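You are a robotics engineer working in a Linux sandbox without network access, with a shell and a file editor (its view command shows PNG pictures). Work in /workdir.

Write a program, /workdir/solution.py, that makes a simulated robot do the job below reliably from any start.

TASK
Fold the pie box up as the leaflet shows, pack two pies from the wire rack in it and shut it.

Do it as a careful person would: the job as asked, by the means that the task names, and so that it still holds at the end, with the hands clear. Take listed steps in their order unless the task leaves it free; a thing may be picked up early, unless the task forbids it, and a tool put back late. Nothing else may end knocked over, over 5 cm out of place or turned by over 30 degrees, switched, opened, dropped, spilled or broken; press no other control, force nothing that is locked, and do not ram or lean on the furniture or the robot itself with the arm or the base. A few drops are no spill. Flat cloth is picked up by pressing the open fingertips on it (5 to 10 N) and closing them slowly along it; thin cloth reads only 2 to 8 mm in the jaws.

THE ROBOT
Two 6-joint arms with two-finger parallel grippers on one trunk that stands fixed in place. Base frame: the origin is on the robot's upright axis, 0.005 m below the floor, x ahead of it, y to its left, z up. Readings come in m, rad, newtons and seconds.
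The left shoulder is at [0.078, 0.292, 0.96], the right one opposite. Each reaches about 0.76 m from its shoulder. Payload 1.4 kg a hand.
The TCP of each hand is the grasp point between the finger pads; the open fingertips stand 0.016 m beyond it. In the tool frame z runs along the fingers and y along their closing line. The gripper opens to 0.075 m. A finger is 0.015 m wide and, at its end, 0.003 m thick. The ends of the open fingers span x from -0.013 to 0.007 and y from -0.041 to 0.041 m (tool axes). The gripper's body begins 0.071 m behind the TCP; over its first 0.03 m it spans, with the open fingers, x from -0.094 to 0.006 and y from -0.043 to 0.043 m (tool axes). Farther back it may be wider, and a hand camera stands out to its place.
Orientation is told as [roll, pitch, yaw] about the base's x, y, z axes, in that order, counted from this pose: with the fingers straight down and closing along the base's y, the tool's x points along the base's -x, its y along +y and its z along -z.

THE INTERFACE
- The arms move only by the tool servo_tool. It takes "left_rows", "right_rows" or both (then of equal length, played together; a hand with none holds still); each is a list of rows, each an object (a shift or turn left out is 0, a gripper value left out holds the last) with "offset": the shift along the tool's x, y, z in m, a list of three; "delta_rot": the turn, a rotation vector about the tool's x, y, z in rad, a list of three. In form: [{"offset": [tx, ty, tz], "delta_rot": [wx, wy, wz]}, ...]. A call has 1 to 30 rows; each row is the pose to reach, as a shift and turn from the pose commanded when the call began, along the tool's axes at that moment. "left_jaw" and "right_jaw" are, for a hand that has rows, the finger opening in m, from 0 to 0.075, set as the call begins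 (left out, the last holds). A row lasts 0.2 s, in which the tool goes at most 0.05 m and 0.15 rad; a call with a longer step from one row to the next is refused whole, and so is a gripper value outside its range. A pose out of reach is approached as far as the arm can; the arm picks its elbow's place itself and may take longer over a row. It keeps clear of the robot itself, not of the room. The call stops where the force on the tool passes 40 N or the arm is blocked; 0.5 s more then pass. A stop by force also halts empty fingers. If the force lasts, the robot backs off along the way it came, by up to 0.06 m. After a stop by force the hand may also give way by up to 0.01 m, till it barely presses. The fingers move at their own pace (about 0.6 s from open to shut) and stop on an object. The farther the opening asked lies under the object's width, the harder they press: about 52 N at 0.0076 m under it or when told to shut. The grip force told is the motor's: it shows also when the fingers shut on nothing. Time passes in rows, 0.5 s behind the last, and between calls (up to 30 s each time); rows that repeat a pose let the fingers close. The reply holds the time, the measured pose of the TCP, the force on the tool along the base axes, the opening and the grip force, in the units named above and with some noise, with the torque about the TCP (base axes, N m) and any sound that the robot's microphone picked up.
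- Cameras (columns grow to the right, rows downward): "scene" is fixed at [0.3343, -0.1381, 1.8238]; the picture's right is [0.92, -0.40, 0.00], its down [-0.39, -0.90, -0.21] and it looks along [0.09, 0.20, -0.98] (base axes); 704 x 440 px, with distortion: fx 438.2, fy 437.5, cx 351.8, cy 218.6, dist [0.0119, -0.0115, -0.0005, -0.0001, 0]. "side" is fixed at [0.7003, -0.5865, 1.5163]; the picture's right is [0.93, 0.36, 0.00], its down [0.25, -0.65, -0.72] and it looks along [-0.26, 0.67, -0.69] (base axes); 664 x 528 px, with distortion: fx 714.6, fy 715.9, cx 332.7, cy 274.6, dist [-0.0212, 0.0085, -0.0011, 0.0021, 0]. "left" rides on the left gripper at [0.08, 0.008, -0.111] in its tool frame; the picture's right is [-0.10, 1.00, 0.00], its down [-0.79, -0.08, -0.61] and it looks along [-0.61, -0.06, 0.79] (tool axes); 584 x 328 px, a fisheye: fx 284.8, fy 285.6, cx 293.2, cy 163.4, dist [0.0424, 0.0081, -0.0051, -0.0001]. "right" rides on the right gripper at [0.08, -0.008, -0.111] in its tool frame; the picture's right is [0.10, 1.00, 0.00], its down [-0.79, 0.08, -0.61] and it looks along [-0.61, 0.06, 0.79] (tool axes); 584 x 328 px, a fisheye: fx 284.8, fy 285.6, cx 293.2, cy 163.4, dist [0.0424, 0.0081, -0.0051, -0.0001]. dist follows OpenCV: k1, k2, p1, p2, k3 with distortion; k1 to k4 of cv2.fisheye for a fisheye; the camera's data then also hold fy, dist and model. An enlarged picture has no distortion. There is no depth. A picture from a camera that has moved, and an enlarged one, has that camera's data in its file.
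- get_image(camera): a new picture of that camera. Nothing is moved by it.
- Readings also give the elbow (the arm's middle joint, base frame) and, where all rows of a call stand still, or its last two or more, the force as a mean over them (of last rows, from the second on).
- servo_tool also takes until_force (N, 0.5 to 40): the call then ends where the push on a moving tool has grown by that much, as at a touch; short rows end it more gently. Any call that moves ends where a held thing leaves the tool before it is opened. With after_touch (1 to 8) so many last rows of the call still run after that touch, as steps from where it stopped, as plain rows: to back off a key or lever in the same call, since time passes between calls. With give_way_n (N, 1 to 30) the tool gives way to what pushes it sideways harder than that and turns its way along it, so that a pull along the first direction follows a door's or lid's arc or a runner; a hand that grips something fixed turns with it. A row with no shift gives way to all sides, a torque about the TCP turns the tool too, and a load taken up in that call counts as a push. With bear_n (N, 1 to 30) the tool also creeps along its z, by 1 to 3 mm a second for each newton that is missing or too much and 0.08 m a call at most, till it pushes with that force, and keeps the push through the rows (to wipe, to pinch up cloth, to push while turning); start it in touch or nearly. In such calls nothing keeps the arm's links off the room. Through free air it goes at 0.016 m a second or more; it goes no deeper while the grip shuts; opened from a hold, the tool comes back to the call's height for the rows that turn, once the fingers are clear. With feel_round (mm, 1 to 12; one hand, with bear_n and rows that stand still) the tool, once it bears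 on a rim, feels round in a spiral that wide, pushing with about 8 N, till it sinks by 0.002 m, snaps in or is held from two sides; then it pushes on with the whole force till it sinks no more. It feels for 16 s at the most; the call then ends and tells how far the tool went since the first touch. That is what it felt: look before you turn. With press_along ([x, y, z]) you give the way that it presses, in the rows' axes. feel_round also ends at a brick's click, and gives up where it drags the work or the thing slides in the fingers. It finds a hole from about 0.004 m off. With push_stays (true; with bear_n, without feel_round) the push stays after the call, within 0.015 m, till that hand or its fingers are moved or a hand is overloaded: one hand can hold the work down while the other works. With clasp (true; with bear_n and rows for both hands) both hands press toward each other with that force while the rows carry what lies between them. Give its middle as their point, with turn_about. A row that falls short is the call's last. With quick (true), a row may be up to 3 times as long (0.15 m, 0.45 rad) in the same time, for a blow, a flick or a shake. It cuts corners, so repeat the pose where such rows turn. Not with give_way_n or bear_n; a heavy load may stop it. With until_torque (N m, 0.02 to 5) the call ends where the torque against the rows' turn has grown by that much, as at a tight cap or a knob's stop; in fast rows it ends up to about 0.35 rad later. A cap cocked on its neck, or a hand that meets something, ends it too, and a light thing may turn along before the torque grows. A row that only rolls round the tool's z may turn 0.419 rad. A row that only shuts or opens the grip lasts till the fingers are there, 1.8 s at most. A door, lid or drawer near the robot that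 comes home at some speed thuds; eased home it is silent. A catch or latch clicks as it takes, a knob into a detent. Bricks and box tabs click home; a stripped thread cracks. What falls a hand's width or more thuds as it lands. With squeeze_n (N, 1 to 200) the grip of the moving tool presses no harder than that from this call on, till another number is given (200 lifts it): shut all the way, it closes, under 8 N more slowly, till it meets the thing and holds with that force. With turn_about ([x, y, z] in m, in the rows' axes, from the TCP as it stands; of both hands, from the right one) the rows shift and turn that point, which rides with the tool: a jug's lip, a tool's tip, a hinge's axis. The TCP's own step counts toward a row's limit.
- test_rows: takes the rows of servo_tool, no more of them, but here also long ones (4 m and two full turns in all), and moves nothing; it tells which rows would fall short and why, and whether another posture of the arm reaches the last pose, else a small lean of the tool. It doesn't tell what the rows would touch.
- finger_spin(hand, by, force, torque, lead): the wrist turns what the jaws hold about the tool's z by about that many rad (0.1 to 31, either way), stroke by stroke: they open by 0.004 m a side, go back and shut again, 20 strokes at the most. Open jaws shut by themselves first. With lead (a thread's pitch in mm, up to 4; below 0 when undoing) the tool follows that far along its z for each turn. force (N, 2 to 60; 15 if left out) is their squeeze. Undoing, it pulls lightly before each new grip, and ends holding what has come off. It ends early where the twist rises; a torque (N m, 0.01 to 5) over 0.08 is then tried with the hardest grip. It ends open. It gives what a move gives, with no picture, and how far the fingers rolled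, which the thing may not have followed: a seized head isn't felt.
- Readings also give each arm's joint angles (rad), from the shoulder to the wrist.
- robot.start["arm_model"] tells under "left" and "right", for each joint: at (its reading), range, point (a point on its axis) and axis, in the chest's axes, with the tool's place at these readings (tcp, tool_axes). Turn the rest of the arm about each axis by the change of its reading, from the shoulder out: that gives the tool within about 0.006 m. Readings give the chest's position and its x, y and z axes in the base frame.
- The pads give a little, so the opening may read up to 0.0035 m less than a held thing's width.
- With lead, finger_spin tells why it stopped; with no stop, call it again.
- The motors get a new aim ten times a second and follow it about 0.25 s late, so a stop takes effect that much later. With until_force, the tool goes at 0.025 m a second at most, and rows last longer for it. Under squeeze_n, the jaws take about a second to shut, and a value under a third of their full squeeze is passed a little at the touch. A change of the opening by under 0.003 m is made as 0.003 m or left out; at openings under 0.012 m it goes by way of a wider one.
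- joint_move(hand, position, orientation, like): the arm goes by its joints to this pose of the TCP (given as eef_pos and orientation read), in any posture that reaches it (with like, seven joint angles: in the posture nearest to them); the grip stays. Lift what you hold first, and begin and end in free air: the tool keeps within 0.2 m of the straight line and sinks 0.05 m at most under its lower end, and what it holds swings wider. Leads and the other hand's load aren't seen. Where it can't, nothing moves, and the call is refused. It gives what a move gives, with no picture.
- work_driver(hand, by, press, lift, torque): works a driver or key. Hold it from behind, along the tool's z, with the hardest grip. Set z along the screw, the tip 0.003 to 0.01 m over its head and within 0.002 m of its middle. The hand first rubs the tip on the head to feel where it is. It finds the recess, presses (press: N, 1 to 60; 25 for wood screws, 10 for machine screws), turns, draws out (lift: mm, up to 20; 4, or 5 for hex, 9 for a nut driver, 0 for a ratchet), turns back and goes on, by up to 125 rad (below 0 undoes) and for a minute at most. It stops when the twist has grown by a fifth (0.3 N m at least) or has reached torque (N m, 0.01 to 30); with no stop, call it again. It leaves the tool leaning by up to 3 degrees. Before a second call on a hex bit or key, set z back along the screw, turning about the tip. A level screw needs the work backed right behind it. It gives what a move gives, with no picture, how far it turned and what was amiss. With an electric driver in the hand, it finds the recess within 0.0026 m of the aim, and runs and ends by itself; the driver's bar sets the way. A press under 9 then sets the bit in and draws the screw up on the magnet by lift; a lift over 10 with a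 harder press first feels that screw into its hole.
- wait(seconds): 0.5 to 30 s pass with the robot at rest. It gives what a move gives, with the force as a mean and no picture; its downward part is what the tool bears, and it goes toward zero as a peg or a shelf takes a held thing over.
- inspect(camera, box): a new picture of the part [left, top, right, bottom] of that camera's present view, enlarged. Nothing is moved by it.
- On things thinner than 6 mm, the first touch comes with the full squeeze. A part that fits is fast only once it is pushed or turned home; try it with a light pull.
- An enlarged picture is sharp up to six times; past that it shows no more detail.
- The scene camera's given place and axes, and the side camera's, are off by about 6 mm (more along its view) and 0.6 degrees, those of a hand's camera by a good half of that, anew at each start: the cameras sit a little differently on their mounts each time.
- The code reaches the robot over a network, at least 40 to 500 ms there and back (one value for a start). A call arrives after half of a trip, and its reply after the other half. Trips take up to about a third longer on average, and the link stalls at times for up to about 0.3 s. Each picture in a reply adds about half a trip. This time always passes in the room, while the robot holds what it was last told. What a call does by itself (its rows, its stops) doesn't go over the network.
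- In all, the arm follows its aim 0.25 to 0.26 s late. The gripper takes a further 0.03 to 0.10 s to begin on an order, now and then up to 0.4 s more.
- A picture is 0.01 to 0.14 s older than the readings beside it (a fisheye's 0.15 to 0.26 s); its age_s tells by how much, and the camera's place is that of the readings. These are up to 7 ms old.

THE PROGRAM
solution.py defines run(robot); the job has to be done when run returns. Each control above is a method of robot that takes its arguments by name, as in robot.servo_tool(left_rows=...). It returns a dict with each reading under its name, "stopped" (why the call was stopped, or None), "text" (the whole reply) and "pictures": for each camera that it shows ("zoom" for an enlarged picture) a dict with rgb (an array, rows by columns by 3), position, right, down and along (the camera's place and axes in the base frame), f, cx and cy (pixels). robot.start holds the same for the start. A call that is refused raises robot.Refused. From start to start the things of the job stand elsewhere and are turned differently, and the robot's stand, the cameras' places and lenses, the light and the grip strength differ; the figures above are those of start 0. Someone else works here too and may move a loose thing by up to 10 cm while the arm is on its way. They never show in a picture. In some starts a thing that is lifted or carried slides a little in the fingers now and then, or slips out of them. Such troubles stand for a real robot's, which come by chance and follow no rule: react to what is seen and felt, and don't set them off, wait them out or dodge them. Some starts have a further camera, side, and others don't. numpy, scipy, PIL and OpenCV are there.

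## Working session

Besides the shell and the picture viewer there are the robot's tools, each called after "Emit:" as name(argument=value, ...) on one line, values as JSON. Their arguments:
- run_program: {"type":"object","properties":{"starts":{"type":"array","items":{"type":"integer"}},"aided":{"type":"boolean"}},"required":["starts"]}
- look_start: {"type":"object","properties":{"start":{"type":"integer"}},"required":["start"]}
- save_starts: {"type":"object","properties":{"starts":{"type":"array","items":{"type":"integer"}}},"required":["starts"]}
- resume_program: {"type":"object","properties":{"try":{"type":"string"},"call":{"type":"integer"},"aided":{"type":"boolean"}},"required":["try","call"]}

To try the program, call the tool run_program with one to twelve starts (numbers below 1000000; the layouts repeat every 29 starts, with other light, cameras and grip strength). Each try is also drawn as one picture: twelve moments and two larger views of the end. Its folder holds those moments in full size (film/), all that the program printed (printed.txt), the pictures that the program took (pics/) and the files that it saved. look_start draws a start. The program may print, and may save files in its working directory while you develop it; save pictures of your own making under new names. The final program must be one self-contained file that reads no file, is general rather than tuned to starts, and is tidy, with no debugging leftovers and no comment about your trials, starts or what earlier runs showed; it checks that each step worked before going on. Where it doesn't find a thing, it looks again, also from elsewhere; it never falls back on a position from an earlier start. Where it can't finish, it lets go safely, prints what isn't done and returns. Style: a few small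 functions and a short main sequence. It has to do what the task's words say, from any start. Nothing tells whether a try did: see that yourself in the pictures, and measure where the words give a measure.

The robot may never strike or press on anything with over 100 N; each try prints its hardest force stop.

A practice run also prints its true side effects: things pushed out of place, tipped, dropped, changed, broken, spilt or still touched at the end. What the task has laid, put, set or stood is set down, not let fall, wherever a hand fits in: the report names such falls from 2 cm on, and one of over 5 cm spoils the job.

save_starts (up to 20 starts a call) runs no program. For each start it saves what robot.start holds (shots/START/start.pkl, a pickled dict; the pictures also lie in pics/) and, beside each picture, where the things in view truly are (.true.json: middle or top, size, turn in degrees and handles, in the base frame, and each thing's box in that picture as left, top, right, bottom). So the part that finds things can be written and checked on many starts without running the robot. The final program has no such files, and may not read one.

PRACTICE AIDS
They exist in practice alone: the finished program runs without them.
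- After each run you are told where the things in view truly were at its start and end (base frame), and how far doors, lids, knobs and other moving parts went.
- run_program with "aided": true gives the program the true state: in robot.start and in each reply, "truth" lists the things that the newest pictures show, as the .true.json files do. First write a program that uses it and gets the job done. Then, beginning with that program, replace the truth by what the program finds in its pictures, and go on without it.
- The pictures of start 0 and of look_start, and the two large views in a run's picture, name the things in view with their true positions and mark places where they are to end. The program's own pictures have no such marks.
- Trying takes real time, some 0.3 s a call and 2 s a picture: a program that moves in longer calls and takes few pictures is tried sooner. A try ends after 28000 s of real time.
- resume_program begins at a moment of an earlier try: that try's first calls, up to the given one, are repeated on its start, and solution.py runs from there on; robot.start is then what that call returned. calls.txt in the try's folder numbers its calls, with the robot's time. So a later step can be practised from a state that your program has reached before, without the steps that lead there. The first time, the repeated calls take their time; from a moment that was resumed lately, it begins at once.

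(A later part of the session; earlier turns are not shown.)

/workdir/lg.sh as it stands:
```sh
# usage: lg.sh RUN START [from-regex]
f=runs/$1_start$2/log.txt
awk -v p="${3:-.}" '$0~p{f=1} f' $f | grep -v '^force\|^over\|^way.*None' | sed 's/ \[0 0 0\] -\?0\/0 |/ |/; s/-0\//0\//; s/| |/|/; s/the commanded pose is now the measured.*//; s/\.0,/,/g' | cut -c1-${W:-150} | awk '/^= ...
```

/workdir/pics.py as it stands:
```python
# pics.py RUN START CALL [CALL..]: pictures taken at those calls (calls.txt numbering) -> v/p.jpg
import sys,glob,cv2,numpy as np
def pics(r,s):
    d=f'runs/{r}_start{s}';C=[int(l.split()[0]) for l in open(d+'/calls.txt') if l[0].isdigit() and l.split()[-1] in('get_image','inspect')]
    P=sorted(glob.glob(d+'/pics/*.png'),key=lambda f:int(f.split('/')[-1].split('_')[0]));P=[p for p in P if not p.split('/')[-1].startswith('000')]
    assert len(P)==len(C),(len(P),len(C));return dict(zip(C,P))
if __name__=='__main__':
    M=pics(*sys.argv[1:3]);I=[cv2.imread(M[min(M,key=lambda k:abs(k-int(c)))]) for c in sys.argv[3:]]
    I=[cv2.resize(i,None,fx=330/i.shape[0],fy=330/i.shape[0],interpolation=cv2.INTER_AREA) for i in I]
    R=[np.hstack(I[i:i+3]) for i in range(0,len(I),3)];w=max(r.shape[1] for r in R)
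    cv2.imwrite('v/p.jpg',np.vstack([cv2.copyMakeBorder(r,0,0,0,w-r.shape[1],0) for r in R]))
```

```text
truly, at the end (base frame, m): pie box middle [0.462, 0.099, 0.728], turned 29.0 degrees; pie middle [0.433, 0.085, 0.744], turned -153.0 degrees; napkin middle [0.524, -0.368, 0.748], its own corners [[0.476, -0.399, 0.729], [0.552, -0.455, 0.733], [0.592, -0.411, 0.731], [0.502, -0.242, 0.73]], 28% lying open; wire rack middle [0.38, -0.109, 0.734], turned 10.0 degrees; teal t-shirt middle [0.388, 0.841, 0.75], its own corners (two of the hem, then the upper outer ends) [[0.303, 0.81, 0.729], [0.38, 0.761, 0.742], [0.455, 0.761, 0.738], [0.341, 0.937, 0.728]], the middle of its top edge [0.499, 0.822, 0.741], 24% lying open
truly, parts that move: pie box left side turns from 90 (shut) to 0 (open) degrees: 0 at the start, 0 to 146.3 on the way, 89.2 at the end; pie box left front ear turns from 90 (shut) to 0 (open) degrees: -0 at the start, -29.6 to 159.4 on the way, 89.6 at the end; pie box left back ear turns from 90 (shut) to 0 (open) degrees: 0 at the start, -29.6 to 159.6 on the way, 89.4 at the end; pie box front wall turns from 90 (shut) to 0 (open) degrees: -0 at the start, -1.1 to 90.6 on the way, 89.4 at the end; pie box wall top turns from 90 (shut) to 0 (open) degrees: -0 at the start, -0.1 to 94.1 on the way, 89.1 at the end; pie box back wall turns from 90 (shut) to 0 (open) degrees: -0 at the start, -0.9 to 90.5 on the way, 86.9 at the end; pie box inner wall turns from 90 (shut) to 0 (open) degrees: -0 at the start, -0 to 111.6 on the way, 90.1 at the end; pie box right side turns from 90 (shut) to 0 (open) degrees: -0 at the start, -0 to 148.4 on the way, 89.2 at the end

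start 22: the program ran to its end; ended at 2320 s after 1020 calls; force stops 0; side effects: none; picture: runs/078_start22/film.png
truly, at the start (base frame, m): pie box middle [0.426, 0.158, 0.734], turned 28.0 degrees; pie middle [0.316, -0.094, 0.76], turned -38.0 degrees; pie box inside top [0.425, 0.16, 0.736], turned 28.0 degrees; pie middle [0.388, -0.144, 0.76], turned -31.0 degrees; pie box left side middle [0.331, 0.108, 0.734], turned to 0.0 degrees (shut 90.0, open 0.0); pie box back wall middle [0.381, 0.242, 0.734], turned to -0.0 degrees (shut 90.0, open 0.0); pie box left back ear middle [0.287, 0.191, 0.734], turned to 0.0 degrees (shut 90.0, open 0.0); pie box front wall middle [0.471, 0.075, 0.734], turned to -0.0 degrees (shut 90.0, open 0.0); pie box left front ear middle [0.376, 0.024, 0.734], turned to -0.0 degrees (shut 90.0, open 0.0); wire rack middle [0.352, -0.119, 0.74], turned -125.0 degrees; pie box wall top middle [0.484, 0.049, 0.734], turned to -0.0 degrees (shut 90.0, open 0.0); pie box right side middle [0.521, 0.209, 0.734], turned to -0.0 degrees (shut 90.0, open 0.0); pie box lid middle [0.339, 0.321, 0.734], turned to 0.0 degrees (shut 90.0, open 0.0); pie box left lid wing middle [0.253, 0.278, 0.734], turned to 0.0 degrees (shut 90.0, open 0.0); pie box right back ear middle [0.476, 0.292, 0.734], turned to 0.0 degrees (shut 90.0, open 0.0); pie box inner wall middle [0.498, 0.024, 0.734], turned to -0.0 degrees (shut 90.0, open 0.0)
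truly, at the end (base frame, m): pie box middle [0.448, 0.056, 0.734], turned 27.0 degrees; pie middle [0.472, 0.079, 0.749], turned 27.0 degrees; pie box inside top [0.447, 0.058, 0.736], turned 27.0 degrees; pie middle [0.417, 0.043, 0.749], turned -154.0 degrees; napkin middle [0.444, -0.416, 0.754], its own corners [[0.394, -0.444, 0.735], [0.465, -0.504, 0.739], [0.508, -0.464, 0.737], [0.431, -0.289, 0.735]], 28% lying open; teal t-shirt middle [0.396, 0.799, 0.756], its own corners (two of the hem, then the upper outer ends) [[0.308, 0.775, 0.734], [0.381, 0.72, 0.748], [0.456, 0.715, 0.744], [0.355, 0.899, 0.734]], the middle of its top edge [0.504, 0.773, 0.747], 24% lying open; wire rack middle [0.352, -0.119, 0.74], turned -125.0 degrees
truly, parts that move: pie box left side turns from 90 (shut) to 0 (open) degrees: 0 at the start, 0 to 147.7 on the way, 89.7 at the end; pie box back wall turns from 90 (shut) to 0 (open) degrees: -0 at the start, -2.7 to 90.5 on the way, 88.9 at the end; pie box left back ear turns from 90 (shut) to 0 (open) degrees: 0 at the start, -32 to 159.4 on the way, 89.7 at the end; pie box front wall turns from 90 (shut) to 0 (open) degrees: -0 at the start, -1.1 to 90.6 on the way, 89.4 at the end; pie box left front ear turns from 90 (shut) to 0 (open) degrees: -0 at the start, -32 to 160.2 on the way, 89.6 at the end; pie box wall top turns from 90 (shut) to 0 (open) degrees: -0 at the start, -0.1 to 98.5 on the way, 89.7 at the end; pie box right side turns from 90 (shut) to 0 (open) degrees: -0 at the start, -0 to 151.4 on the way, 89.6 at the end; pie box lid turns from 90 (shut) to 0 (open) degrees: 0 at the start, -3.5 to 94 on the way, 94 at the end

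start 23: the program ran to its end; ended at 2056 s after 873 calls; force stops 0; side effects: none; picture: runs/078_start23/film.png
truly, at the start (base frame, m): pie box middle [0.484, 0.187, 0.734], turned 13.0 degrees; pie middle [0.434, -0.122, 0.761], turned -51.0 degrees; pie box inside top [0.484, 0.189, 0.736], turned 13.0 degrees; pie middle [0.493, -0.188, 0.762], turned -44.0 degrees; pie box left side middle [0.38, 0.163, 0.734], turned to 0.0 degrees (shut 90.0, open 0.0); napkin middle [0.442, -0.398, 0.754], its own corners [[0.386, -0.412, 0.736], [0.44, -0.489, 0.739], [0.492, -0.46, 0.737], [0.46, -0.271, 0.736]], 28% lying open; pie box left back ear middle [0.359, 0.255, 0.734], turned to 0.0 degrees (shut 90.0, open 0.0); pie box left front ear middle [0.402, 0.07, 0.734], turned to -0.0 degrees (shut 90.0, open 0.0); pie box left lid wing middle [0.348, 0.348, 0.734], turned to 0.0 degrees (shut 90.0, open 0.0); pie box back wall middle [0.463, 0.279, 0.734], turned to -0.0 degrees (shut 90.0, open 0.0); pie box front wall middle [0.506, 0.095, 0.734], turned to -0.0 degrees (shut 90.0, open 0.0); pie box wall top middle [0.512, 0.067, 0.734], turned to -0.0 degrees (shut 90.0, open 0.0); pie box inner wall middle [0.519, 0.039, 0.734], turned to -0.0 degrees (shut 90.0, open 0.0); pie box lid middle [0.442, 0.367, 0.734], turned to -0.0 degrees (shut 90.0, open 0.0); pie box right side middle [0.589, 0.212, 0.734], turned to -0.0 degrees (shut 90.0, open 0.0); pie box right back ear middle [0.567, 0.303, 0.734], turned to 0.0 degrees (shut 90.0, open 0.0)
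truly, at the end (base frame, m): pie box middle [0.146, 0.289, 0.055], turned 159.0 degrees; pie middle [0.434, -0.122, 0.761], turned -51.0 degrees; pie box inside top [0.146, 0.29, 0.053], turned 159.0 degrees; pie middle [0.493, -0.188, 0.762], turned -44.0 degrees; napkin middle [0.442, -0.398, 0.754], its own corners [[0.386, -0.412, 0.736], [0.44, -0.489, 0.739], [0.492, -0.46, 0.737], [0.46, -0.271, 0.736]], 28% lying open; wooden saucer middle [0.499, -0.727, 0.743], turned -101.0 degrees; wire rack middle [0.464, -0.155, 0.741], turned -138.0 degrees
truly, parts that move: pie box left side turns from 90 (shut) to 0 (open) degrees: 0 at the start, 0 to 145.2 on the way, 89.3 at the end; pie box left back ear turns from 90 (shut) to 0 (open) degrees: 0 at the start, -25 to 159.4 on the way, 92.1 at the end; pie box left front ear turns from 90 (shut) to 0 (open) degrees: -0 at the start, -25.1 to 159.9 on the way, 89.6 at the end; pie box left lid wing turns from 90 (shut) to 0 (open) degrees: 0 at the start, 0 to 37.7 on the way, 15.1 at the end; pie box back wall turns from 90 (shut) to 0 (open) degrees: -0 at the start, -2.9 to 0.8 on the way, -0.6 at the end; pie box front wall turns from 90 (shut) to 0 (open) degrees: -0 at the start, -2.3 to 90.6 on the way, 89.4 at the end; pie box wall top turns from 90 (shut) to 0 (open) degrees: -0 at the start, -0.2 to 98.4 on the way, 90.8 at the end; pie box inner wall turns from 90 (shut) to 0 (open) degrees: -0 at the start, -0.1 to 102.4 on the way, 88.4 at the end

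start 25: the program ran to its end; ended at 2698 s after 1122 calls; force stops 0; side effects: bx pie1 broken; picture: runs/078_start25/film.png
truly, at the start (base frame, m): pie box middle [0.538, 0.225, 0.722], turned 81.0 degrees; pie middle [0.637, -0.029, 0.749], turned 39.0 degrees; pie box inside top [0.537, 0.225, 0.724], turned 81.0 degrees; pie middle [0.702, 0.03, 0.749], turned 46.0 degrees; pie box lid middle [0.357, 0.254, 0.722], turned to -0.0 degrees (shut 90.0, open 0.0); pie box lid flap middle [0.273, 0.268, 0.722], turned to 0.0 degrees (shut 90.0, open 0.0); pie box left lid wing middle [0.338, 0.16, 0.722], turned to 0.0 degrees (shut 90.0, open 0.0); pie box back wall middle [0.445, 0.24, 0.722], turned to -0.0 degrees (shut 90.0, open 0.0); pie box right lid wing middle [0.369, 0.349, 0.722], turned to 0.0 degrees (shut 90.0, open 0.0); pie box left back ear middle [0.428, 0.134, 0.722], turned to 0.0 degrees (shut 90.0, open 0.0); pie box right back ear middle [0.463, 0.345, 0.722], turned to 0.0 degrees (shut 90.0, open 0.0); pie box left side middle [0.521, 0.119, 0.722], turned to -0.0 degrees (shut 90.0, open 0.0); pie box right side middle [0.556, 0.33, 0.722], turned to -0.0 degrees (shut 90.0, open 0.0); pie box front wall middle [0.632, 0.209, 0.722], turned to -0.0 degrees (shut 90.0, open 0.0); pie box left front ear middle [0.615, 0.104, 0.722], turned to -0.0 degrees (shut 90.0, open 0.0); pie box right front ear middle [0.649, 0.315, 0.722], turned to -0.0 degrees (shut 90.0, open 0.0)
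truly, at the end (base frame, m): pie box middle [0.401, 0.142, 0.722], turned 5.0 degrees; pie middle [0.433, 0.149, 0.736], turned 5.0 degrees; pie box inside top [0.401, 0.143, 0.724], turned 5.0 degrees; pie middle [0.367, 0.147, 0.737], turned -176.0 degrees; teal t-shirt middle [-0.093, 0.611, 0.744], its own corners (two of the hem, then the upper outer ends) [[-0.126, 0.526, 0.722], [-0.038, 0.551, 0.736], [0.011, 0.607, 0.732], [-0.196, 0.638, 0.722]], the middle of its top edge [-0.005, 0.681, 0.735], 24% lying open; pie box left back ear middle [0.343, 0.203, 0.748], turned to 89.5 degrees (shut 90.0, open 0.0); pie box back wall middle [0.395, 0.212, 0.748], turned to 87.7 degrees (shut 90.0, open 0.0); pie box right back ear middle [0.448, 0.212, 0.748], turned to 89.5 degrees (shut 90.0, open 0.0); pie box left lid wing middle [0.324, 0.141, 0.751], turned to 89.9 degrees (shut 90.0, open 0.0); pie box left side middle [0.319, 0.135, 0.748], turned to 89.6 degrees (shut 90.0, open 0.0)
truly, parts that move: pie box lid turns from 90 (shut) to 0 (open) degrees: -0 at the start, -4.7 to 94.8 on the way, 94.8 at the end; pie box lid flap turns from 90 (shut) to 0 (open) degrees: 0 at the start, -10.8 to 105.3 on the way, 84.9 at the end; pie box left lid wing turns from 90 (shut) to 0 (open) degrees: 0 at the start, 0 to 152.3 on the way, 89.9 at the end; pie box back wall turns from 90 (shut) to 0 (open) degrees: -0 at the start, -1.8 to 90.5 on the way, 87.7 at the end; pie box right lid wing turns from 90 (shut) to 0 (open) degrees: 0 at the start, 0 to 154.3 on the way, 89.6 at the end; pie box left back ear turns from 90 (shut) to 0 (open) degrees: 0 at the start, -27.9 to 159.4 on the way, 89.5 at the end; pie box right back ear turns from 90 (shut) to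 0 (open) degrees: 0 at the start, -20.8 to 159.3 on the way, 89.5 at the end; pie box left side turns from 90 (shut) to 0 (open) degrees: -0 at the start, -0 to 146.4 on the way, 89.6 at the end

start 27: the program ran to its end; ended at 2621 s after 1131 calls; force stops 0; side effects: none; picture: runs/078_start27/film.png
truly, at the start (base frame, m): pie box middle [0.409, 0.227, 0.724], turned -167.0 degrees; pie middle [0.719, 0.267, 0.75], turned 67.0 degrees; pie box inside top [0.409, 0.225, 0.726], turned -167.0 degrees; pie middle [0.68, 0.188, 0.75], turned 60.0 degrees; pie box inner wall middle [0.375, 0.375, 0.724], turned to -0.0 degrees (shut 90.0, open 0.0); pie box wall top middle [0.382, 0.347, 0.724], turned to -0.0 degrees (shut 90.0, open 0.0); pie box front wall middle [0.388, 0.319, 0.724], turned to -0.0 degrees (shut 90.0, open 0.0); pie box right lid wing middle [0.356, 0.023, 0.724], turned to 0.0 degrees (shut 90.0, open 0.0); pie box left front ear middle [0.492, 0.343, 0.724], turned to -0.0 degrees (shut 90.0, open 0.0); pie box right back ear middle [0.325, 0.111, 0.724], turned to 0.0 degrees (shut 90.0, open 0.0); pie box right front ear middle [0.284, 0.296, 0.724], turned to -0.0 degrees (shut 90.0, open 0.0); box leaflet middle [0.532, 0.586, 0.855], turned -35.0 degrees; pie box lid middle [0.449, 0.047, 0.724], turned to -0.0 degrees (shut 90.0, open 0.0); pie box lid flap middle [0.468, -0.036, 0.724], turned to 0.0 degrees (shut 90.0, open 0.0); pie box left side middle [0.513, 0.25, 0.724], turned to -0.0 degrees (shut 90.0, open 0.0); pie box right side middle [0.304, 0.203, 0.724], turned to -0.0 degrees (shut 90.0, open 0.0)
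truly, at the end (base frame, m): pie box middle [0.393, 0.141, 0.724], turned 3.0 degrees; pie middle [0.425, 0.154, 0.739], turned 3.0 degrees; pie box inside top [0.393, 0.143, 0.726], turned 3.0 degrees; pie middle [0.36, 0.148, 0.739], turned 2.0 degrees; box leaflet middle [0.532, 0.586, 0.855], turned -35.0 degrees; pie box left back ear middle [0.337, 0.204, 0.75], turned to 89.5 degrees (shut 90.0, open 0.0); pie box back wall middle [0.389, 0.211, 0.75], turned to 87.7 degrees (shut 90.0, open 0.0); teal t-shirt middle [-0.112, 0.632, 0.746], its own corners (two of the hem, then the upper outer ends) [[-0.144, 0.547, 0.724], [-0.056, 0.574, 0.738], [-0.008, 0.632, 0.734], [-0.216, 0.658, 0.724]], the middle of its top edge [-0.027, 0.705, 0.737], 24% lying open; pie box right back ear middle [0.443, 0.21, 0.75], turned to 89.5 degrees (shut 90.0, open 0.0); pie box left lid wing middle [0.316, 0.142, 0.753], turned to 90.1 degrees (shut 90.0, open 0.0); pie box left side middle [0.312, 0.136, 0.75], turned to 89.8 degrees (shut 90.0, open 0.0); pie box lid middle [0.393, 0.148, 0.772], turned to 95.1 degrees (shut 90.0, open 0.0)
truly, parts that move: pie box inner wall turns from 90 (shut) to 0 (open) degrees: -0 at the start, -0.1 to 110.7 on the way, 89.2 at the end; pie box wall top turns from 90 (shut) to 0 (open) degrees: -0 at the start, -0.1 to 97.7 on the way, 90.4 at the end; pie box front wall turns from 90 (shut) to 0 (open) degrees: -0 at the start, -0.5 to 90.6 on the way, 89.5 at the end; pie box right lid wing turns from 90 (shut) to 0 (open) degrees: 0 at the start, 0 to 153.6 on the way, 89.4 at the end; pie box left front ear turns from 90 (shut) to 0 (open) degrees: -0 at the start, -30.4 to 159.1 on the way, 89.6 at the end; pie box right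 back ear turns from 90 (shut) to 0 (open) degrees: 0 at the start, -29.6 to 159.5 on the way, 89.5 at the end; pie box right front ear turns from 90 (shut) to 0 (open) degrees: -0 at the start, -29.6 to 159.6 on the way, 89.6 at the end; pie box lid turns from 90 (shut) to 0 (open) degrees: -0 at the start, -3.5 to 95.4 on the way, 95.1 at the end

start 28: the program ran to its end; ended at 369 s after 172 calls; force stops 0; side effects: none; picture: runs/078_start28/film.png
truly, at the start (base frame, m): pie box middle [0.417, 0.153, 0.736], turned 22.0 degrees; pie middle [0.48, -0.158, 0.762], turned 19.0 degrees; pie box inside top [0.416, 0.155, 0.737], turned 22.0 degrees; pie middle [0.562, -0.125, 0.762], turned 26.0 degrees; napkin middle [0.384, -0.426, 0.756], its own corners [[0.329, -0.444, 0.737], [0.388, -0.517, 0.74], [0.438, -0.486, 0.738], [0.395, -0.299, 0.737]], 28% lying open; pie box left side middle [0.318, 0.113, 0.736], turned to 0.0 degrees (shut 90.0, open 0.0); pie box left back ear middle [0.282, 0.2, 0.736], turned to 0.0 degrees (shut 90.0, open 0.0); pie box left front ear middle [0.354, 0.025, 0.736], turned to -0.0 degrees (shut 90.0, open 0.0); pie box back wall middle [0.381, 0.241, 0.736], turned to -0.0 degrees (shut 90.0, open 0.0); pie box front wall middle [0.453, 0.066, 0.736], turned to -0.0 degrees (shut 90.0, open 0.0); pie box left lid wing middle [0.257, 0.291, 0.736], turned to 0.0 degrees (shut 90.0, open 0.0); pie box wall top middle [0.463, 0.039, 0.736], turned to -0.0 degrees (shut 90.0, open 0.0); pie box lid middle [0.347, 0.324, 0.736], turned to -0.0 degrees (shut 90.0, open 0.0); pie box inner wall middle [0.474, 0.012, 0.736], turned to -0.0 degrees (shut 90.0, open 0.0); pie box right side middle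 [0.516, 0.194, 0.736], turned to -0.0 degrees (shut 90.0, open 0.0); pie box right back ear middle [0.48, 0.281, 0.736], turned to 0.0 degrees (shut 90.0, open 0.0)
truly, at the end (base frame, m): pie box middle [0.417, 0.153, 0.736], turned 22.0 degrees; pie middle [0.48, -0.158, 0.762], turned 19.0 degrees; pie box inside top [0.416, 0.155, 0.737], turned 22.0 degrees; pie middle [0.562, -0.125, 0.762], turned 26.0 degrees; napkin middle [0.384, -0.426, 0.756], its own corners [[0.329, -0.444, 0.737], [0.388, -0.517, 0.74], [0.438, -0.486, 0.738], [0.395, -0.299, 0.737]], 28% lying open; pie box lid flap middle [0.315, 0.403, 0.736], turned to 0.0 degrees (shut 90.0, open 0.0); pie box left lid wing middle [0.257, 0.291, 0.736], turned to 0.0 degrees (shut 90.0, open 0.0); pie box lid middle [0.347, 0.324, 0.736], turned to -0.0 degrees (shut 90.0, open 0.0); pie box right lid wing middle [0.435, 0.363, 0.736], turned to 0.0 degrees (shut 90.0, open 0.0); pie box left back ear middle [0.282, 0.2, 0.736], turned to 0.0 degrees (shut 90.0, open 0.0); pie box back wall middle [0.381, 0.241, 0.736], turned to -0.0 degrees (shut 90.0, open 0.0); wooden saucer middle [0.462, -0.751, 0.744], turned -98.0 degrees; pie box right back ear middle [0.48, 0.281, 0.736], turned to 0.0 degrees (shut 90.0, open 0.0)
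truly, parts that move: pie box left side turns from 90 (shut) to 0 (open) degrees: 0 at the start, 0 to 0 on the way, 0 at the end; pie box left back ear turns from 90 (shut) to 0 (open) degrees: 0 at the start, 0 to 0 on the way, 0 at the end; pie box left front ear turns from 90 (shut) to 0 (open) degrees: -0 at the start, -0 to -0 on the way, -0 at the end; pie box back wall turns from 90 (shut) to 0 (open) degrees: -0 at the start, -0 to -0 on the way, -0 at the end; pie box front wall turns from 90 (shut) to 0 (open) degrees: -0 at the start, -0 to -0 on the way, -0 at the end; pie box left lid wing turns from 90 (shut) to 0 (open) degrees: 0 at the start, 0 to 0 on the way, 0 at the end; pie box wall top turns from 90 (shut) to 0 (open) degrees: -0 at the start, -0 to -0 on the way, -0 at the end; pie box lid turns from 90 (shut) to 0 (open) degrees: -0 at the start, -0 to -0 on the way, -0 at the end
```

```bash
cd /workdir; for s in 2 4 9 16 17 19 20 22 23 25 27 28; do echo "--- $s: $(grep -c '^==' runs/078_start$s/log.txt) steps; $(grep -h 'no side' runs/078_start$s/log.txt)"; grep -E "TROUBLE|EXC|END" runs/078_start$s/log.txt | cut -c1-190; done
```

```text
--- 2: 36 steps; no side
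TROUBLE in look a pie is not in sight c1161 [1 1 0] 0/0 | |e[1 -2 1] w0 P[0 0 0] |e[1 3 1] w0 P[0 0 -1]
EXC Trouble('a pie is not in sight') [('run', 1802), ('main', 1808), ('pack_pies', 1673), ('attempt', 1627), ('look_at_pies', 948)]
END [('-159 183 13', 0), ('-9 34 13', 2)] LS89 RS90 LF90 LB90 RB90 FW89 WT90 BW25 LID-1 FL56 LW91 RW89 RF90 IW89
--- 4: 37 steps; no side
END [('-8 32 15', 0), ('-4 -32 15', 0)] LS89 RS89 LF90 LB89 RB89 FW89 WT91 IW88 BW87 LID84 LW90 FL93 RW90 RF90
--- 9: 35 steps; 
END [('-5 32 15', 0), ('-4 -32 16', 0)] LS89 RS89 LF90 RF90 LB90 RB90 FW89 WT89 IW90 BW88 LID93 FL86 LW90 RW89
--- 16: 34 steps; 
END [('-7 33 16', 0), ('-8 -31 14', 0)] LS90 RS90 LF90 LB90 RB90 FW89 WT91 BW90 LID93 FL87 LW90 RW90 RF90 IW88
--- 17: 37 steps; no side
END [('-2 30 13', 1), ('-6 -34 16', 0)] LS90 RS91 LF90 LB89 RB90 FW89 WT92 IW88 BW87 LID84 LW90 FL92 RW89 RF90
--- 19: 34 steps; 
TROUBLE out of reach c1109 [3 -2 0] -0/0 | |e[0 0 -2] w71 P[2 0 0] |e[-7 -7 -5] w0 P[2 1 0]
END [('-6 33 15', 0), ('-8 -33 15', 0)] LS89 RS89 LF90 RF90 LB90 RB90 FW89 WT90 IW90 BW88 LID93 LW91 FL87 RW89
--- 20: 37 steps; 
TROUBLE stopped in row 2 (left hand): the force on the tool passed its limit at 56 N (the readings are from after the stop); the commanded pose is now the measured one c250 [-2 5 0] 1/0 |LS1
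END [('-10 35 15', 0), ('-2 -32 16', 0)] LS89 RS89 LF90 RF90 LB89 FW89 WT89 IW90 BW87 LID86 LW90 FL92 RB89 RW89
--- 22: 32 steps; no side
END [('-9 32 15', 0), ('-2 -34 15', 0)] LS90 RS90 LF90 LB90 RB90 FW89 WT90 IW90 BW89 LID94 LW91 FL86 RW89 RF90
--- 23: 24 steps; no side
TROUBLE in look the box can't be made out c803 [44 531 -680] -153/179 | |e[2 -3 2] w0 P[0 0 -2] |e[1 1 1] w0 P[0 0 -1]
EXC Trouble("the box can't be made out") [('run', 1802), ('main', 1808), ('raise_lid', 1661), ('attempt', 1627), ('look_at_box', 1052)]
END [('280 416 706', 1), ('321 495 707', 1)] LS89 RS90 LF90 LB92 RB91 FW89 WT91 IW88 BW-1 LID0 LW15 FL0 RW0 RF90
--- 25: 34 steps; no side
END [('-4 33 14', 1), ('-8 -33 15', 0)] LS90 RS90 LF90 RF90 LB90 RB90 FW89 BW88 LID95 FL85 LW90 RW90 WT91 IW88
--- 27: 33 steps; no side
END [('-11 33 15', 0), ('-9 -33 15', 0)] LS90 RS90 LF90 RF90 RB90 FW90 WT90 IW89 LID95 FL84 RW89 LB90 BW88 LW90
--- 28: 0 steps; 
EXC Trouble('the rack is not in sight') [('run', 1802), ('main', 1807), ('setup', 1791), ('survey', 972), ('look_at_pies', 939), ('look_at_rack', 923)]
END [('312 -60 26', 0), ('313 28 26', 0)] LS0 RS-0 LF-0 LB0 RB0 FW-0 WT-0 IW-0 BW-0 LID-0 LW0 FL0 RW0 RF-0
```

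```bash
cd /workdir && for s in 2 4 9 16 17 19 20 22 25 27; do echo "--- $s"; grep -A9 '== pack_pie' runs/078_start$s/log.txt | grep -E '^(plan.*(90|-90),|hover|pie.* c|set|NOTE)' | sed 's/ \[[-0-9 ]*\] -\?[0-9]*\/0 |//; s/^plan [-0-9.]* //' | cut -c1-70 | tr '\n' ';'; echo; done
```

```text
--- 2
[l, 1.18, 90, 30, 1];hover 0.59 0.01 2 2;pie 3.8 c1028 |e[1 1 5] w43 P[0 1 -1];set c1032 |e[-2 0 6] w43 P[2 1 -3];
--- 4
[l, 0.87, -90, 10, -1];hover 0.89 -0.00 -3 -2;pie 4.5 c1050 |e[-1 -1 2] w41 P[0 0 -1];set c1054 |e[-1 -2 2] w41 P[0 0 -1];[r, 0.41, -90, 20, 1];hover 0.76 0.01 -1 3;pie 3.7 c1080 |e[0 2 1] w42 P[0 0 0];set c1084 |e[0 1 2] w42 P[0 0 -1];
--- 9
[r, 0.77, -90, 10, 1];hover 0.91 0.01 -1 -0;pie 3.1 c984 |e[-1 1 2] w44 P[0 0 0];set c988 |e[1 0 2] w44 P[0 0 0];[r, 0.33, -90, 0, 1];hover 0.99 0.01 -2 3;pie 4.4 c1015 |e[-1 1 1] w43 P[0 0 0];set c1019 |e[0 1 1] w43 P[0 0 0];
--- 16
[l, 0.91, 90, 20, 1] check 0.32 0.32 2;hover 0.69 -0.01 2 2;pie 3.2 c930 |e[0 1 2] w42 P[0 0 -1];set c934 |e[0 -1 2] w42 P[0 0 -1];[l, 0.45, 90, 20, 1] check 0.34 0.34 1;hover 0.69 -0.01 2 7;pie 4.3 c960 |e[1 1 1] w42 P[0 0 0];set c964 |e[-1 0 2] w42 P[0 0 -1];
--- 17
[r, 0.95, 90, 30, -1];hover 0.78 -0.03 2 -3;pie 4.7 c1002 |e[0 2 1] w42 P[0 0 0];set c1006 |e[2 0 0] w42 P[0 0 0];[r, 0.31, 90, 10, -1];hover 0.89 -0.02 -1 -2;pie 5.1 c1032 |e[1 -1 0] w42 P[0 0 0];set c1036 |e[1 -1 0] w42 P[0 0 0];
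--- 19
[l, 0.61, -90, 0, -1];hover 0.96 -0.02 -2 -1;pie 2.5 c973 |e[1 1 -1] w45 P[0 -1 1];set c977 |e[0 0 1] w45 P[0 0 0];[r, 0.51, 90, 0, 1];hover 0.94 0.01 -3 1;pie 6.4 c1003 |e[-1 2 1] w41 P[0 0 0];set c1007 |e[1 0 0] w41 P[0 0 0];
--- 20
[l, 0.58, 90, 0, 1];hover 0.94 0.03 -1 2;pie 3.7 c1051 |e[2 1 1] w42 P[0 0 0];set c1055 |e[0 1 2] w42 P[0 0 -1];[r, 0.54, -90, 30, 1];hover 0.62 0.03 -1 3;pie 3.8 c1081 |e[1 3 2] w42 P[0 0 0];set c1085 |e[2 0 1] w42 P[0 0 0];
--- 22
[l, 0.61, -90, 0, -1];hover 0.95 -0.01 -2 -4;pie 4.6 c906 |e[1 0 1] w42 P[0 0 0];set c910 |e[0 0 0] w42 P[0 0 0];[r, 0.31, 90, 0, 1];hover 0.98 0.01 -1 1;pie 4.0 c936 |e[1 0 1] w42 P[0 0 0];set c940 |e[2 0 0] w42 P[0 0 0];
--- 25
[l, 0.7, 90, 0, 1] check 0.32 0.32 1;hover 0.71 0.01 1 -1;pie 3.8 c957 |e[-2 0 1] w42 P[0 0 0];set c961 |e[-1 -1 1] w42 P[0 0 0];[l, 0.94, -90, 40, 1] check 0.33 0.32 1;hover 0.56 -0.01 2 -22;pie 3.5 c1002 |e[-1 0 3] w42 P[0 1 -1];set c1006 |e[-1 0 2] w42 P[-1 0 -1];
--- 27
[l, 0.99, 90, 20, 1];hover 0.71 -0.01 -2 -1;pie 4.7 c926 |e[0 4 2] w43 P[0 0 0];set c930 |e[-1 -1 1] w43 P[0 0 0];[l, 0.73, 90, 30, 1];hover 0.56 -0.03 1 6;pie 4.3 c956 |e[-1 0 1] w42 P[0 0 0];set c960 |e[-2 -2 0] w42 P[0 0 0];
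```

```bash
cd /workdir && W=150 bash lg.sh 078 23 "crease \\\\('left wing" | cut -c1-1200; grep -n "" runs/078_start23/calls.txt | sed -n '716,740p' | cut -c1-100 | tr '\n' ';'; echo; for s in 2 4 9 16 17 19 20 22 25 27; do echo -n "$s: "; awk '/^== crease..(left|right) wing/{f=1} /^== tip_box..back/{f=0} f' runs/078_start$s/log.txt | grep -E '^(lifted|bent|look|NOTE)' | sed 's/ c[0-9]* / /; s/ |e\[.*\] w/ w/; s/ P\[.*//; s/ 0\.[0-9]* err([-0-9 ]*)//; s/\[[-0-2 ]*\] -\?[0-1]\/0 |//' | tr '\n' ';' | cut -c1-420; echo; done
```

```text
== crease ('left wing',) ck709 plan 0.12 [l, 0.12, 22.5, 0, 1]; lifted c718 [1 1 0] 0/0 |LW38 |e[-1 5 0] w60 P[0 -3 -20]; look 0.64 err(-1 -1 0) c726 [2 1 0] -1/0 |LW15; 
== crease ('left wing',) ck727 plan 1.05 [l, 1.05, 38, 0, -1]; NOTE c735 ['heard: thud']; bent c737 [-120 -281 -680] -25/179 |e[7 -5 -14] w0 P[-1 2 -2]; look -0.08 err(-14 301 9 BW-1>-18 LW15>39) c745 [-120 -281 -680] -25/179 |; spot 0.36; spot 0.35; spot 0.39; look 0.10 err(309 434 -116 BW-1>16 LID0>13 LW15>39 RW0>13) c763 [439 -328 -680] 92/179 |; spot 0.36; spot 0.30; spot 0.36; look 0.09 err(324 449 -118 BW-1>15 LID0>9 LW15>39) c781 [439 -327 -680] 93/179 |; spot 0.36; spot 0.32; spot 0.35; look 0.14 err(329 459 155 BW-1>-6 LW15>22) c799 [44 531 -680] -153/179 |; spot 0.36; TROUBLE in look the box can't be made out c803 [44 531 -680] -153/179 |e[2 -3 2] w0 P[0 0 -2] |e[1 1 1] w0 P[0 0 -1]; look 0.14 err(328 459 155 BW-1>-9 LW15>37) c812 [44 531 -680] -153/179 |; spot 0.36; spot 0.32; spot 0.37; look 0.09 err(312 426 -117 BW-1>28 LW15>39 RW0>6) c830 [443 -329 -680] 93/179 |; spot 0.36; spot 0.33; spot 0.38; look 0.08 err(333 466 -117 BW-1>28 LID0>-9 LW15>39) c848 [468 -303 -680] 96/179 |; spot 0.36; spot 0.30; spot 0.36; look 0.08 err(336 462 -111 BW-1>-5 LW15>2 RW0>41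) c866 [447 -322 -680] 94/179 |; spot 0.36; EXC Trouble("the box can't be made out") [('run', 1802), ('main', 18
716:716 1560.2 s servo_tool;717:717 1566.1 s servo_tool;718:718 1569.0 s servo_tool;719:719 1570.2 s servo_tool;720:720 1571.9 s servo_tool;721:721 1573.8 s servo_tool;722:722 1579.5 s servo_tool;723:723 1580.8 s wait;724:724 1581.1 s inspect;725:725 1581.6 s get_image;726:726 1582.0 s get_image;727:727 1589.3 s wait;728:728 1590.7 s servo_tool;729:729 1597.3 s servo_tool;730:730 1597.7 s inspect;731:731 1598.2 s get_image;732:732 1602.6 s servo_tool;733:733 1604.2 s servo_tool;734:734 1605.6 s servo_tool;735:735 1609.9 s servo_tool;736:736 1612.6 s servo_tool;737:737 1615.4 s wait;738:738 1617.4 s servo_tool;739:739 1618.9 s servo_tool;740:740 1620.7 s servo_tool;
2: 
4: 
9: 
16: 
17: 
19: 
20: 
22: 
25: 
27: 
```

```bash
cd /workdir && for s in 2 4 9 16 17 19 20 22 25 27; do echo -n "$s: "; awk '/^== crease ..(left|right) wing/{f=1} /^== tip_box ..back/{f=0} f' runs/078_start$s/log.txt | grep -E '^(bent|NOTE|plan.*, (48|38|28),)' | sed 's/ c[0-9]* / /; s/ |e\[.*\] w/ w/; s/ P\[.*//; s/^plan [-0-9.]* \[\(.\), [0-9.]*, /\1/; s/check.*//; s/\[[-0-2 ]*\] -\?[0-1]\/0 |//' | tr '\n' ';' | cut -c1-300; echo; done; ls runs/078_start23 runs/078_start23/film; python3 pics.py 078 23 724 730 731
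```

```text
2: l48, -20, 1];bent LW71 w32;l48, 0, 1];bent RW72 w31;NOTE ['stopped in row 7 (left hand): the held thing left the tool; the commanded pose is now the measured one'];

4: l48, 0, -1];bent LW12 w0;l48, -10, -1];bent LW64 w37;l48, 0, 1];bent RW68 w36;NOTE ['stopped in row 7 (left hand): the held thing left the tool; the commanded pose is now the measured one'];

9: l48, 0, 1];bent LW63 w38;l48, 0, -1];bent RW70 w32;NOTE ['stopped in row 7 (left hand): the held thing left the tool; the commanded pose is now the measured one'];

16: l38, 0, -1];bent LW52 w38;l38, 0, -1];bent LW62 w37;l48, 0, 1];bent RW69 w34;NOTE ['stopped in row 7 (left hand): the held thing left the tool; the commanded pose is now the measured one'];

17: l48, -10, 1];bent RW69 w33;NOTE ['stopped in row 7 (left hand): the held thing left the tool; the commanded pose is now the measured one'];

19: l48, -20, 1];bent LW61 w38;l48, 0, -1];bent RW70 w33;NOTE ['stopped in row 7 (left hand): the held thing left the tool; the commanded pose is now the measured one'];

20: l48, -20, 1];bent LW73 w28;l48, 0, -1];bent RW65 w38;NOTE ['stopped in row 6 (left hand): the held thing left the tool; the commanded pose is now the measured one'];

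22: l48, -20, 1];bent LW71 w32;l48, 0, 1];bent RW71 w32;NOTE ['stopped in row 7 (left hand): the held thing left the tool; the commanded pose is now the measured one'];

25: l48, -10, -1];bent LW76 w29;l48, -10, 1];bent RW64 w35;

27: l48, -10, 1];bent LW71 w32;l48, 0, 1];bent RW68 w36;NOTE ['stopped in row 7 (left hand): the held thing left the tool; the commanded pose is now the measured one'];

runs/078_start23:
calls.txt
ck.pkl
film
film.png
log.txt
pics
printed.txt
shots.pkl
snaps.jpg
solution.py

runs/078_start23/film:
00_0s.png
01_52s.png
02_122s.png
03_199s.png
04_311s.png
05_482s.png
06_735s.png
07_913s.png
08_1129s.png
09_1398s.png
10_1727s.png
11_2056s.png
```

View /workdir/v/p.jpg

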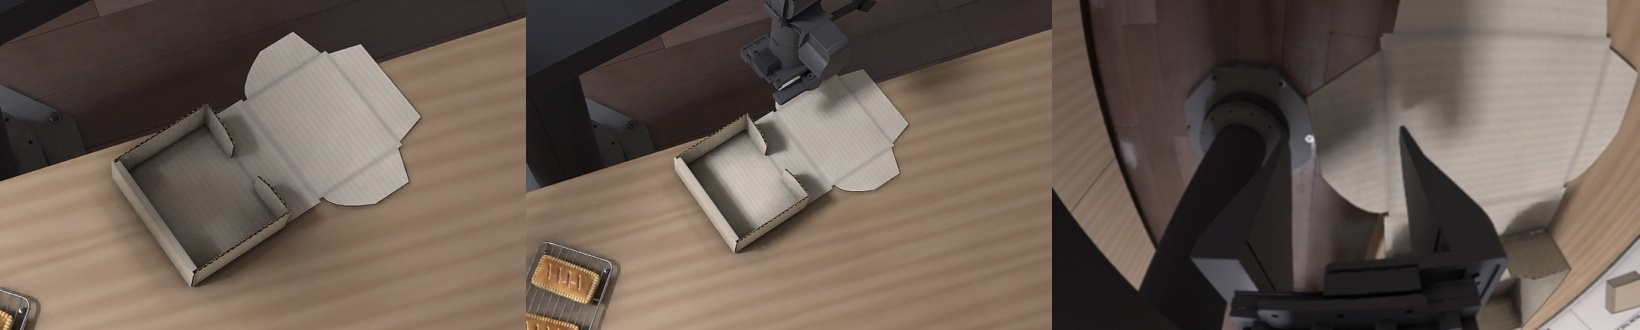

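```bash
cd /workdir && sed -n '/^def patch/,$p' s/f_see.py | head -230; cat runs/078_start28/log.txt | head -20; ls runs/078_start28/pics | grep png | sort -n | tail -8 | tr '\n' ' '
```

```text
def patch(frame, shift, step=5):
    return place(frame, grid(*[np.arange(-shift, shift + 1, step)] * 2, [0]))


def nearby(frame, shift, step, angles):
    return (pose(rz(angle) @ frame[:3, :3], patch(frame, shift, step)) for angle in angles)


def find_rack(view, frame, shift):
    """The rack's patch of wires, then its bright frame."""
    frame, _ = search([view], rim(oblong(*RACK) * 1.05, 14), WIRY, nearby(frame, shift, 9, range(-90, 90, 7)), 9)
    wires = np.concatenate([rim(oblong(*RACK), 9), rim(oblong(*RACK) * [0.965, 0.945], 9) * [[1], [-1]]])
    return search([view], wires, STEEL, nearby(frame, 36, 3, np.arange(-15, 16, 2.5)), 1.8)


def find_pie(view, places):
    edges = rim(oblong(*PIE), 10)
    frame, seen = search([view], edges, BAKED, (pose(rz(angle), places) for angle in range(0, 180, 8)), 7)
    return frame, (seen + 2 * view.contrast(moved(frame[None], edges), BAKED, 6)[0]) / 3


def viewpoint(target, rot, distance, slant=19):
    """A hand whose camera has the target in sight, at that slant from the fingers' direction."""
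    return Aim(pose(rot @ DOWN, target) @ pose(at=[distance * sin(slant) - 80, 0, 111 - distance * cos(slant)]), np.zeros(3), 0)


def tour(rig, hand, count=16):
    """Pictures of the blank from many postures of an arm, with its joint angles and gear play at each."""
    arm = rig.arms[hand]

    def aims(spin, tilt, roll, x, distance):
        target = place(rig.box.frame, [x, 0, 0])
        return [viewpoint(target, rz(heading(target - arm.foot)) @ ry(-tilt) @ rx(roll) @ rz(spin), distance)]
    ways = [plan.way for plan in rig.plans(hand, aims, range(-100, 101, 25), (-15, 0, 15, 30, 45), range(-40, 41, 20),
                                           (-140, -60, 20), (250, 310)) if plan.cost < 0.2]
    shots = []
    for way in sorted(map(tuple, np.random.default_rng(0).permutation(ways)[:count])):
        rig.approach(**{hand: aims(*way)[0]})
        rig.wait(0.5)
        shots.append((rig.view(hand), arm.joints, arm.slack))
    return tuple(map(np.array, zip(*shots)))


def calibrate(rig, tours):
    """Find the arms' errors and the blank's place from what the hand cameras saw; gives the share of the edges that fit."""
    box, arms = rig.box, rig.arms.values()
    edges = box.edges()

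    def cameras(values):
        frame = box.frame @ pose(rz(values[-1]), values[-4:-1])
        for arm, error, (_, joints, slack) in zip(arms, ERROR_MEAN + values[:-4].reshape(2, -1), tours):
            yield from box.frame @ inv(frame) @ arm.camera(joints, slack, error)

    def misfit(values):
        return np.concatenate([view.misfit(mark, edges, camera) for view, mark, camera in zip(views, marks, cameras(values))])
    views = [view for seen, *_ in tours for view in seen]
    for view in views:
        view.align(box, 9)
    for noise in (8, 2):
        marks = [view.marks(box, 3) for view in views]
        values = adjust(lambda values: misfit(values) / noise, np.r_[ERROR_SPREAD, ERROR_SPREAD, 12, 12, 15, 0.6])
        for view, camera in zip(views, cameras(values)):
            view.camera = camera
    for arm, error in zip(arms, values[:-4].reshape(2, -1)):
        arm.error = ERROR_MEAN + error
    rig.box = Box(box.frame @ pose(rz(values[-1]), values[-4:-1]))
    return np.mean(np.abs(misfit(values)) < 1.5)


def around(frame, length, width, middle=0):
    return place(frame, grid([middle - length / 2, middle + length / 2], [-width / 2, width / 2], [0, 40]))


def lookout(rig, hand, target):
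    """Joint angles at which a hand looks at the target from its own side, where it hides little from the scene camera."""
    arm, side = rig.arms[hand], 1 if hand == "left" else -1

    def aims(roll, spin, distance):
        return [viewpoint(target + [0, 130 * side, 0], rz(spin) @ rx(-side * roll), distance, 28)]
    plans = rig.plans(hand, aims, (35, 25, 10, -10), (0, 20, -20, 45, -45), (400, 340),
                      dislike=lambda roll, spin, distance: (abs(spin) - roll - distance / 10) / 100)
    return arm.solve(plans[0].aims[0].tool) if plans else arm.rest


def glances(rig, frames, shifts):
    """Views of the table round some places from each camera in turn, and then of a wider part of it."""
    for shift, camera in product(shifts, [*rig.mounts, *HANDS[::-1]]):
        points = np.concatenate([around(frame, 2 * shift + 140, 2 * shift + 140) for frame in frames])
        rig.travel({hand: lookout(rig, hand, points.mean(0)) if hand == camera else arm.rest for hand, arm in rig.arms.items()})
        rig.wait(0.5)
        yield rig.view(camera, points), shift


def spot_box(rig, views=(), rise=0):
    """Search the whole table for the box: in these views together, then from each camera alone."""
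    middle, outline = pose(at=[480, 50, rig.box.frame[2, 3]]), Box(pose(), rig.box.angles).outline()[::4]
    found = []
    for views in chain([views] * bool(views), ([view] for view, _ in glances(rig, [middle], [400]))):
        found.append(search(views, outline, BRIGHT if standing_sides(rig.box) else PALE, nearby(middle, 348, 12, range(0, 360, 4)), 9, rise))
        rep("spot %.2f" % found[-1][1], plain=True)
        if found[-1][1] > 0.36:
            break
    return Box(max(found, key=lambda one: one[1])[0], rig.box.angles)


def look_at_rack(rig):
    for view, shift in glances(rig, [rig.rack], (162, 450)):
        frame, seen = find_rack(view, rig.rack, shift)
        rep("rack %.2f" % seen, plain=True)
        if seen > 0.42:
            rig.rack = frame
            return
    raise Trouble("the rack is not in sight")


def next_pie(rig, view, found):
    """Another pie, or None. Off the rack and the box, it takes a better likeness."""
    usual = np.r_[place(rig.rack, grid(range(-85, 86, 5), range(-50, 51, 5), [10])), patch(rig.box.frame, 55) + [0, 0, 8]]
    for places, least in ((usual, 0.56), (patch(rig.rack, 330) - [0, 0, 4], 0.82)):
        for pie in found:
            places = places[norm(places - pie[:3, 3], axis=1) > 48]
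        pie, seen = find_pie(view, places)
        rep("pie %.2f" % seen, plain=True)
        if seen > least:
            return pie


def look_at_pies(rig):
    look_at_rack(rig)
    found = []
    for view, _ in glances(rig, [rig.rack, rig.box.frame], (60, 300)):
        while (pie := next_pie(rig, view, found)) is not None:
            found.append(pie)
            if len(found) == 2:
                rig.pies = [pie for pie in found if not rig.box.holds(pie)]
                rig.packed = [inv(rig.box.frame) @ pie for pie in found if rig.box.holds(pie)]
                return
    raise Trouble("a pie is not in sight")


def survey(rig):
    """Find the things on the table, and measure the errors of arms and cameras against the flat blank."""
    for _ in range(3):
        rig.approach()
        views = [rig.view(camera) for camera in rig.mounts]
        rig.box = spot_box(rig, views, rise=5)
        frame = rig.box.frame
        rig.brink, _ = find_brink(views, frame)
        rig.leaflet, _ = find_leaflet(views, frame, rig.brink)
        fit = calibrate(rig, [tour(rig, hand) for hand in HANDS])
        rig.approach()
        views = [rig.view(camera, around(frame, 540, 340, -58)) for camera in rig.mounts]
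        rep("calibrated %.2f %s" % (fit, (find_box(views, Box(frame))[0] - frame)[:3, 3]), plain=True)
        if fit > 0.8 and norm((find_box(views, Box(frame))[0] - frame)[:3, 3]) < 10:
            break
    else:
        raise Trouble("the hand cameras do not agree on the blank")
    for camera, view in zip(rig.mounts, views):
        view.align(rig.box, 2)
        rig.mounts[camera] = view.camera @ inv(camera_pose(view.picture))
    rig.seen, rig.rack = rig.box, rig.brink @ pose(at=[250, -280, rig.box.frame[2, 3] - frame[2, 3] + 10])
    look_at_pies(rig)
    look_at_box(rig)


def box_views(rig):
    rig.travel({hand: lookout(rig, hand, place(rig.box.frame, [-35, 0, 20])) for hand in HANDS}, left=0, right=0)
    rig.wait(0.5)
    return [rig.view(camera, surroundings(rig.box, 40)) for camera in ("scene", *HANDS)]


def surroundings(box, margin):
    return np.concatenate([box.edges()[::10, 0] + step for step in grid([-margin, margin], [-margin, margin], [0])])


def find_box(views, box, shift=120):
    """The place near its last one where a box of this shape shows best, and how well."""
    frames = nearby(box.frame, shift, 5, range(-shift // 4, shift // 4 + 1, 3))
    return search(views, box.outline(views[0].eye())[::3], BRIGHT, frames, 5)


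def find_angles(views, box, names, step, last):
    """The angles of some creases that the pictures support best, by edges of their own; in doubt, the expected ones."""
    expected = [box.angles[name] for name in names]
    angles = grid(*[np.arange(angle % step - last // 4 // step * step, last, step) for angle in expected])
    boxes = box.folded(dict(zip(names, angles.T)))
    edges = boxes.edges()
    moving = norm((edges[0] - edges[-1])[:, 0], axis=-1) > 8
    votes = -(3.5 + moving.sum() / 40) * np.log1p(norm(angles - expected, axis=1) / 8)
    for view in views:
        others = KDTree(view.spots(np.r_[edges[0, box.shown(view.eye()) & ~moving, 0], place(box.frame, SLOTS)]))
        own = others.query(view.spots(edges[:, moving, 0]))[0] > 4
        votes += (view.support(edges[:, moving]) * boxes.shown(view.eye(), moving) * own).sum(1)
    return box.folded(dict(zip(names, angles[votes.argmax()])))


def refine(views, box, loose, reach):
    """Fit the box's place, its loose creases and the hand cameras' bearings to the edges within so many pixels."""
    def changed(values):
        return (Box(box.frame @ pose(rz(values[2]), [*values[:2], 0]), box.angles).folded(
            {name: box.angles[name] + change for name, change in zip(loose, values[12:])}),
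            [view.camera @ pose(turn(twist)) for view, twist in zip(views, values[3:12].reshape(3, 3))])

    def misfit(values):
        trial, cameras = changed(values)
        edges = trial.edges()
        return np.concatenate([view.misfit(mark, edges, camera) for view, mark, camera in zip(views, marks, cameras)]) * 2 / reach
    marks = [view.marks(box, reach) for view in views]
    box, cameras = changed(adjust(misfit, np.r_[2, 2, 1, [0.0003] * 3, [0.002] * 6, [1.5] * len(loose)]))
    for view, camera in zip(views, cameras):
        view.camera = camera
    return box


def find_folds(views, box, loose):
    """The box as the pictures show it, beginning with a guess."""
    views = [copy(view) for view in views]
    box = Box(find_box(views[:1], box)[0], box.angles)
    if loose == LID:
        box = find_angles(views, box, LID[:2], 3, 96)
    for name in loose:
        box = find_angles(views, box, [name], 1.5, 150)
    for reach in (4, 2.5):
        box = refine(views, box, loose, reach)
    support = [view.support(box.edges()[None, box.shown(view.eye())]) for view in views]
    return Sighting(np.hstack(support).sum(), support[0].mean(), box)


def look_at_box(rig):
    """Find the box again after a step: as expected, unless the pictures fit its state before the step clearly better."""
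spot 0.42
calibrated 0.96 [-0.4 -0.8  0. ]
rack 0.16
rack 0.16
rack 0.15
rack 0.15
rack 0.39
rack 0.25
rack 0.21
rack 0.18
EXC Trouble('the rack is not in sight') [('run', 1802), ('main', 1807), ('setup', 1791), ('survey', 972), ('look_at_pies', 939), ('look_at_rack', 923)]
END [('312 -60 26', 0), ('313 28 26', 0)] LS0 RS-0 LF-0 LB0 RB0 FW-0 WT-0 IW-0 BW-0 LID-0 LW0 FL0 RW0 RF-0
174_zoom.png 179_right.png 183_left.png 188_zoom.png 192_zoom.png 197_right.png 201_left.png 205_zoom.png 
```

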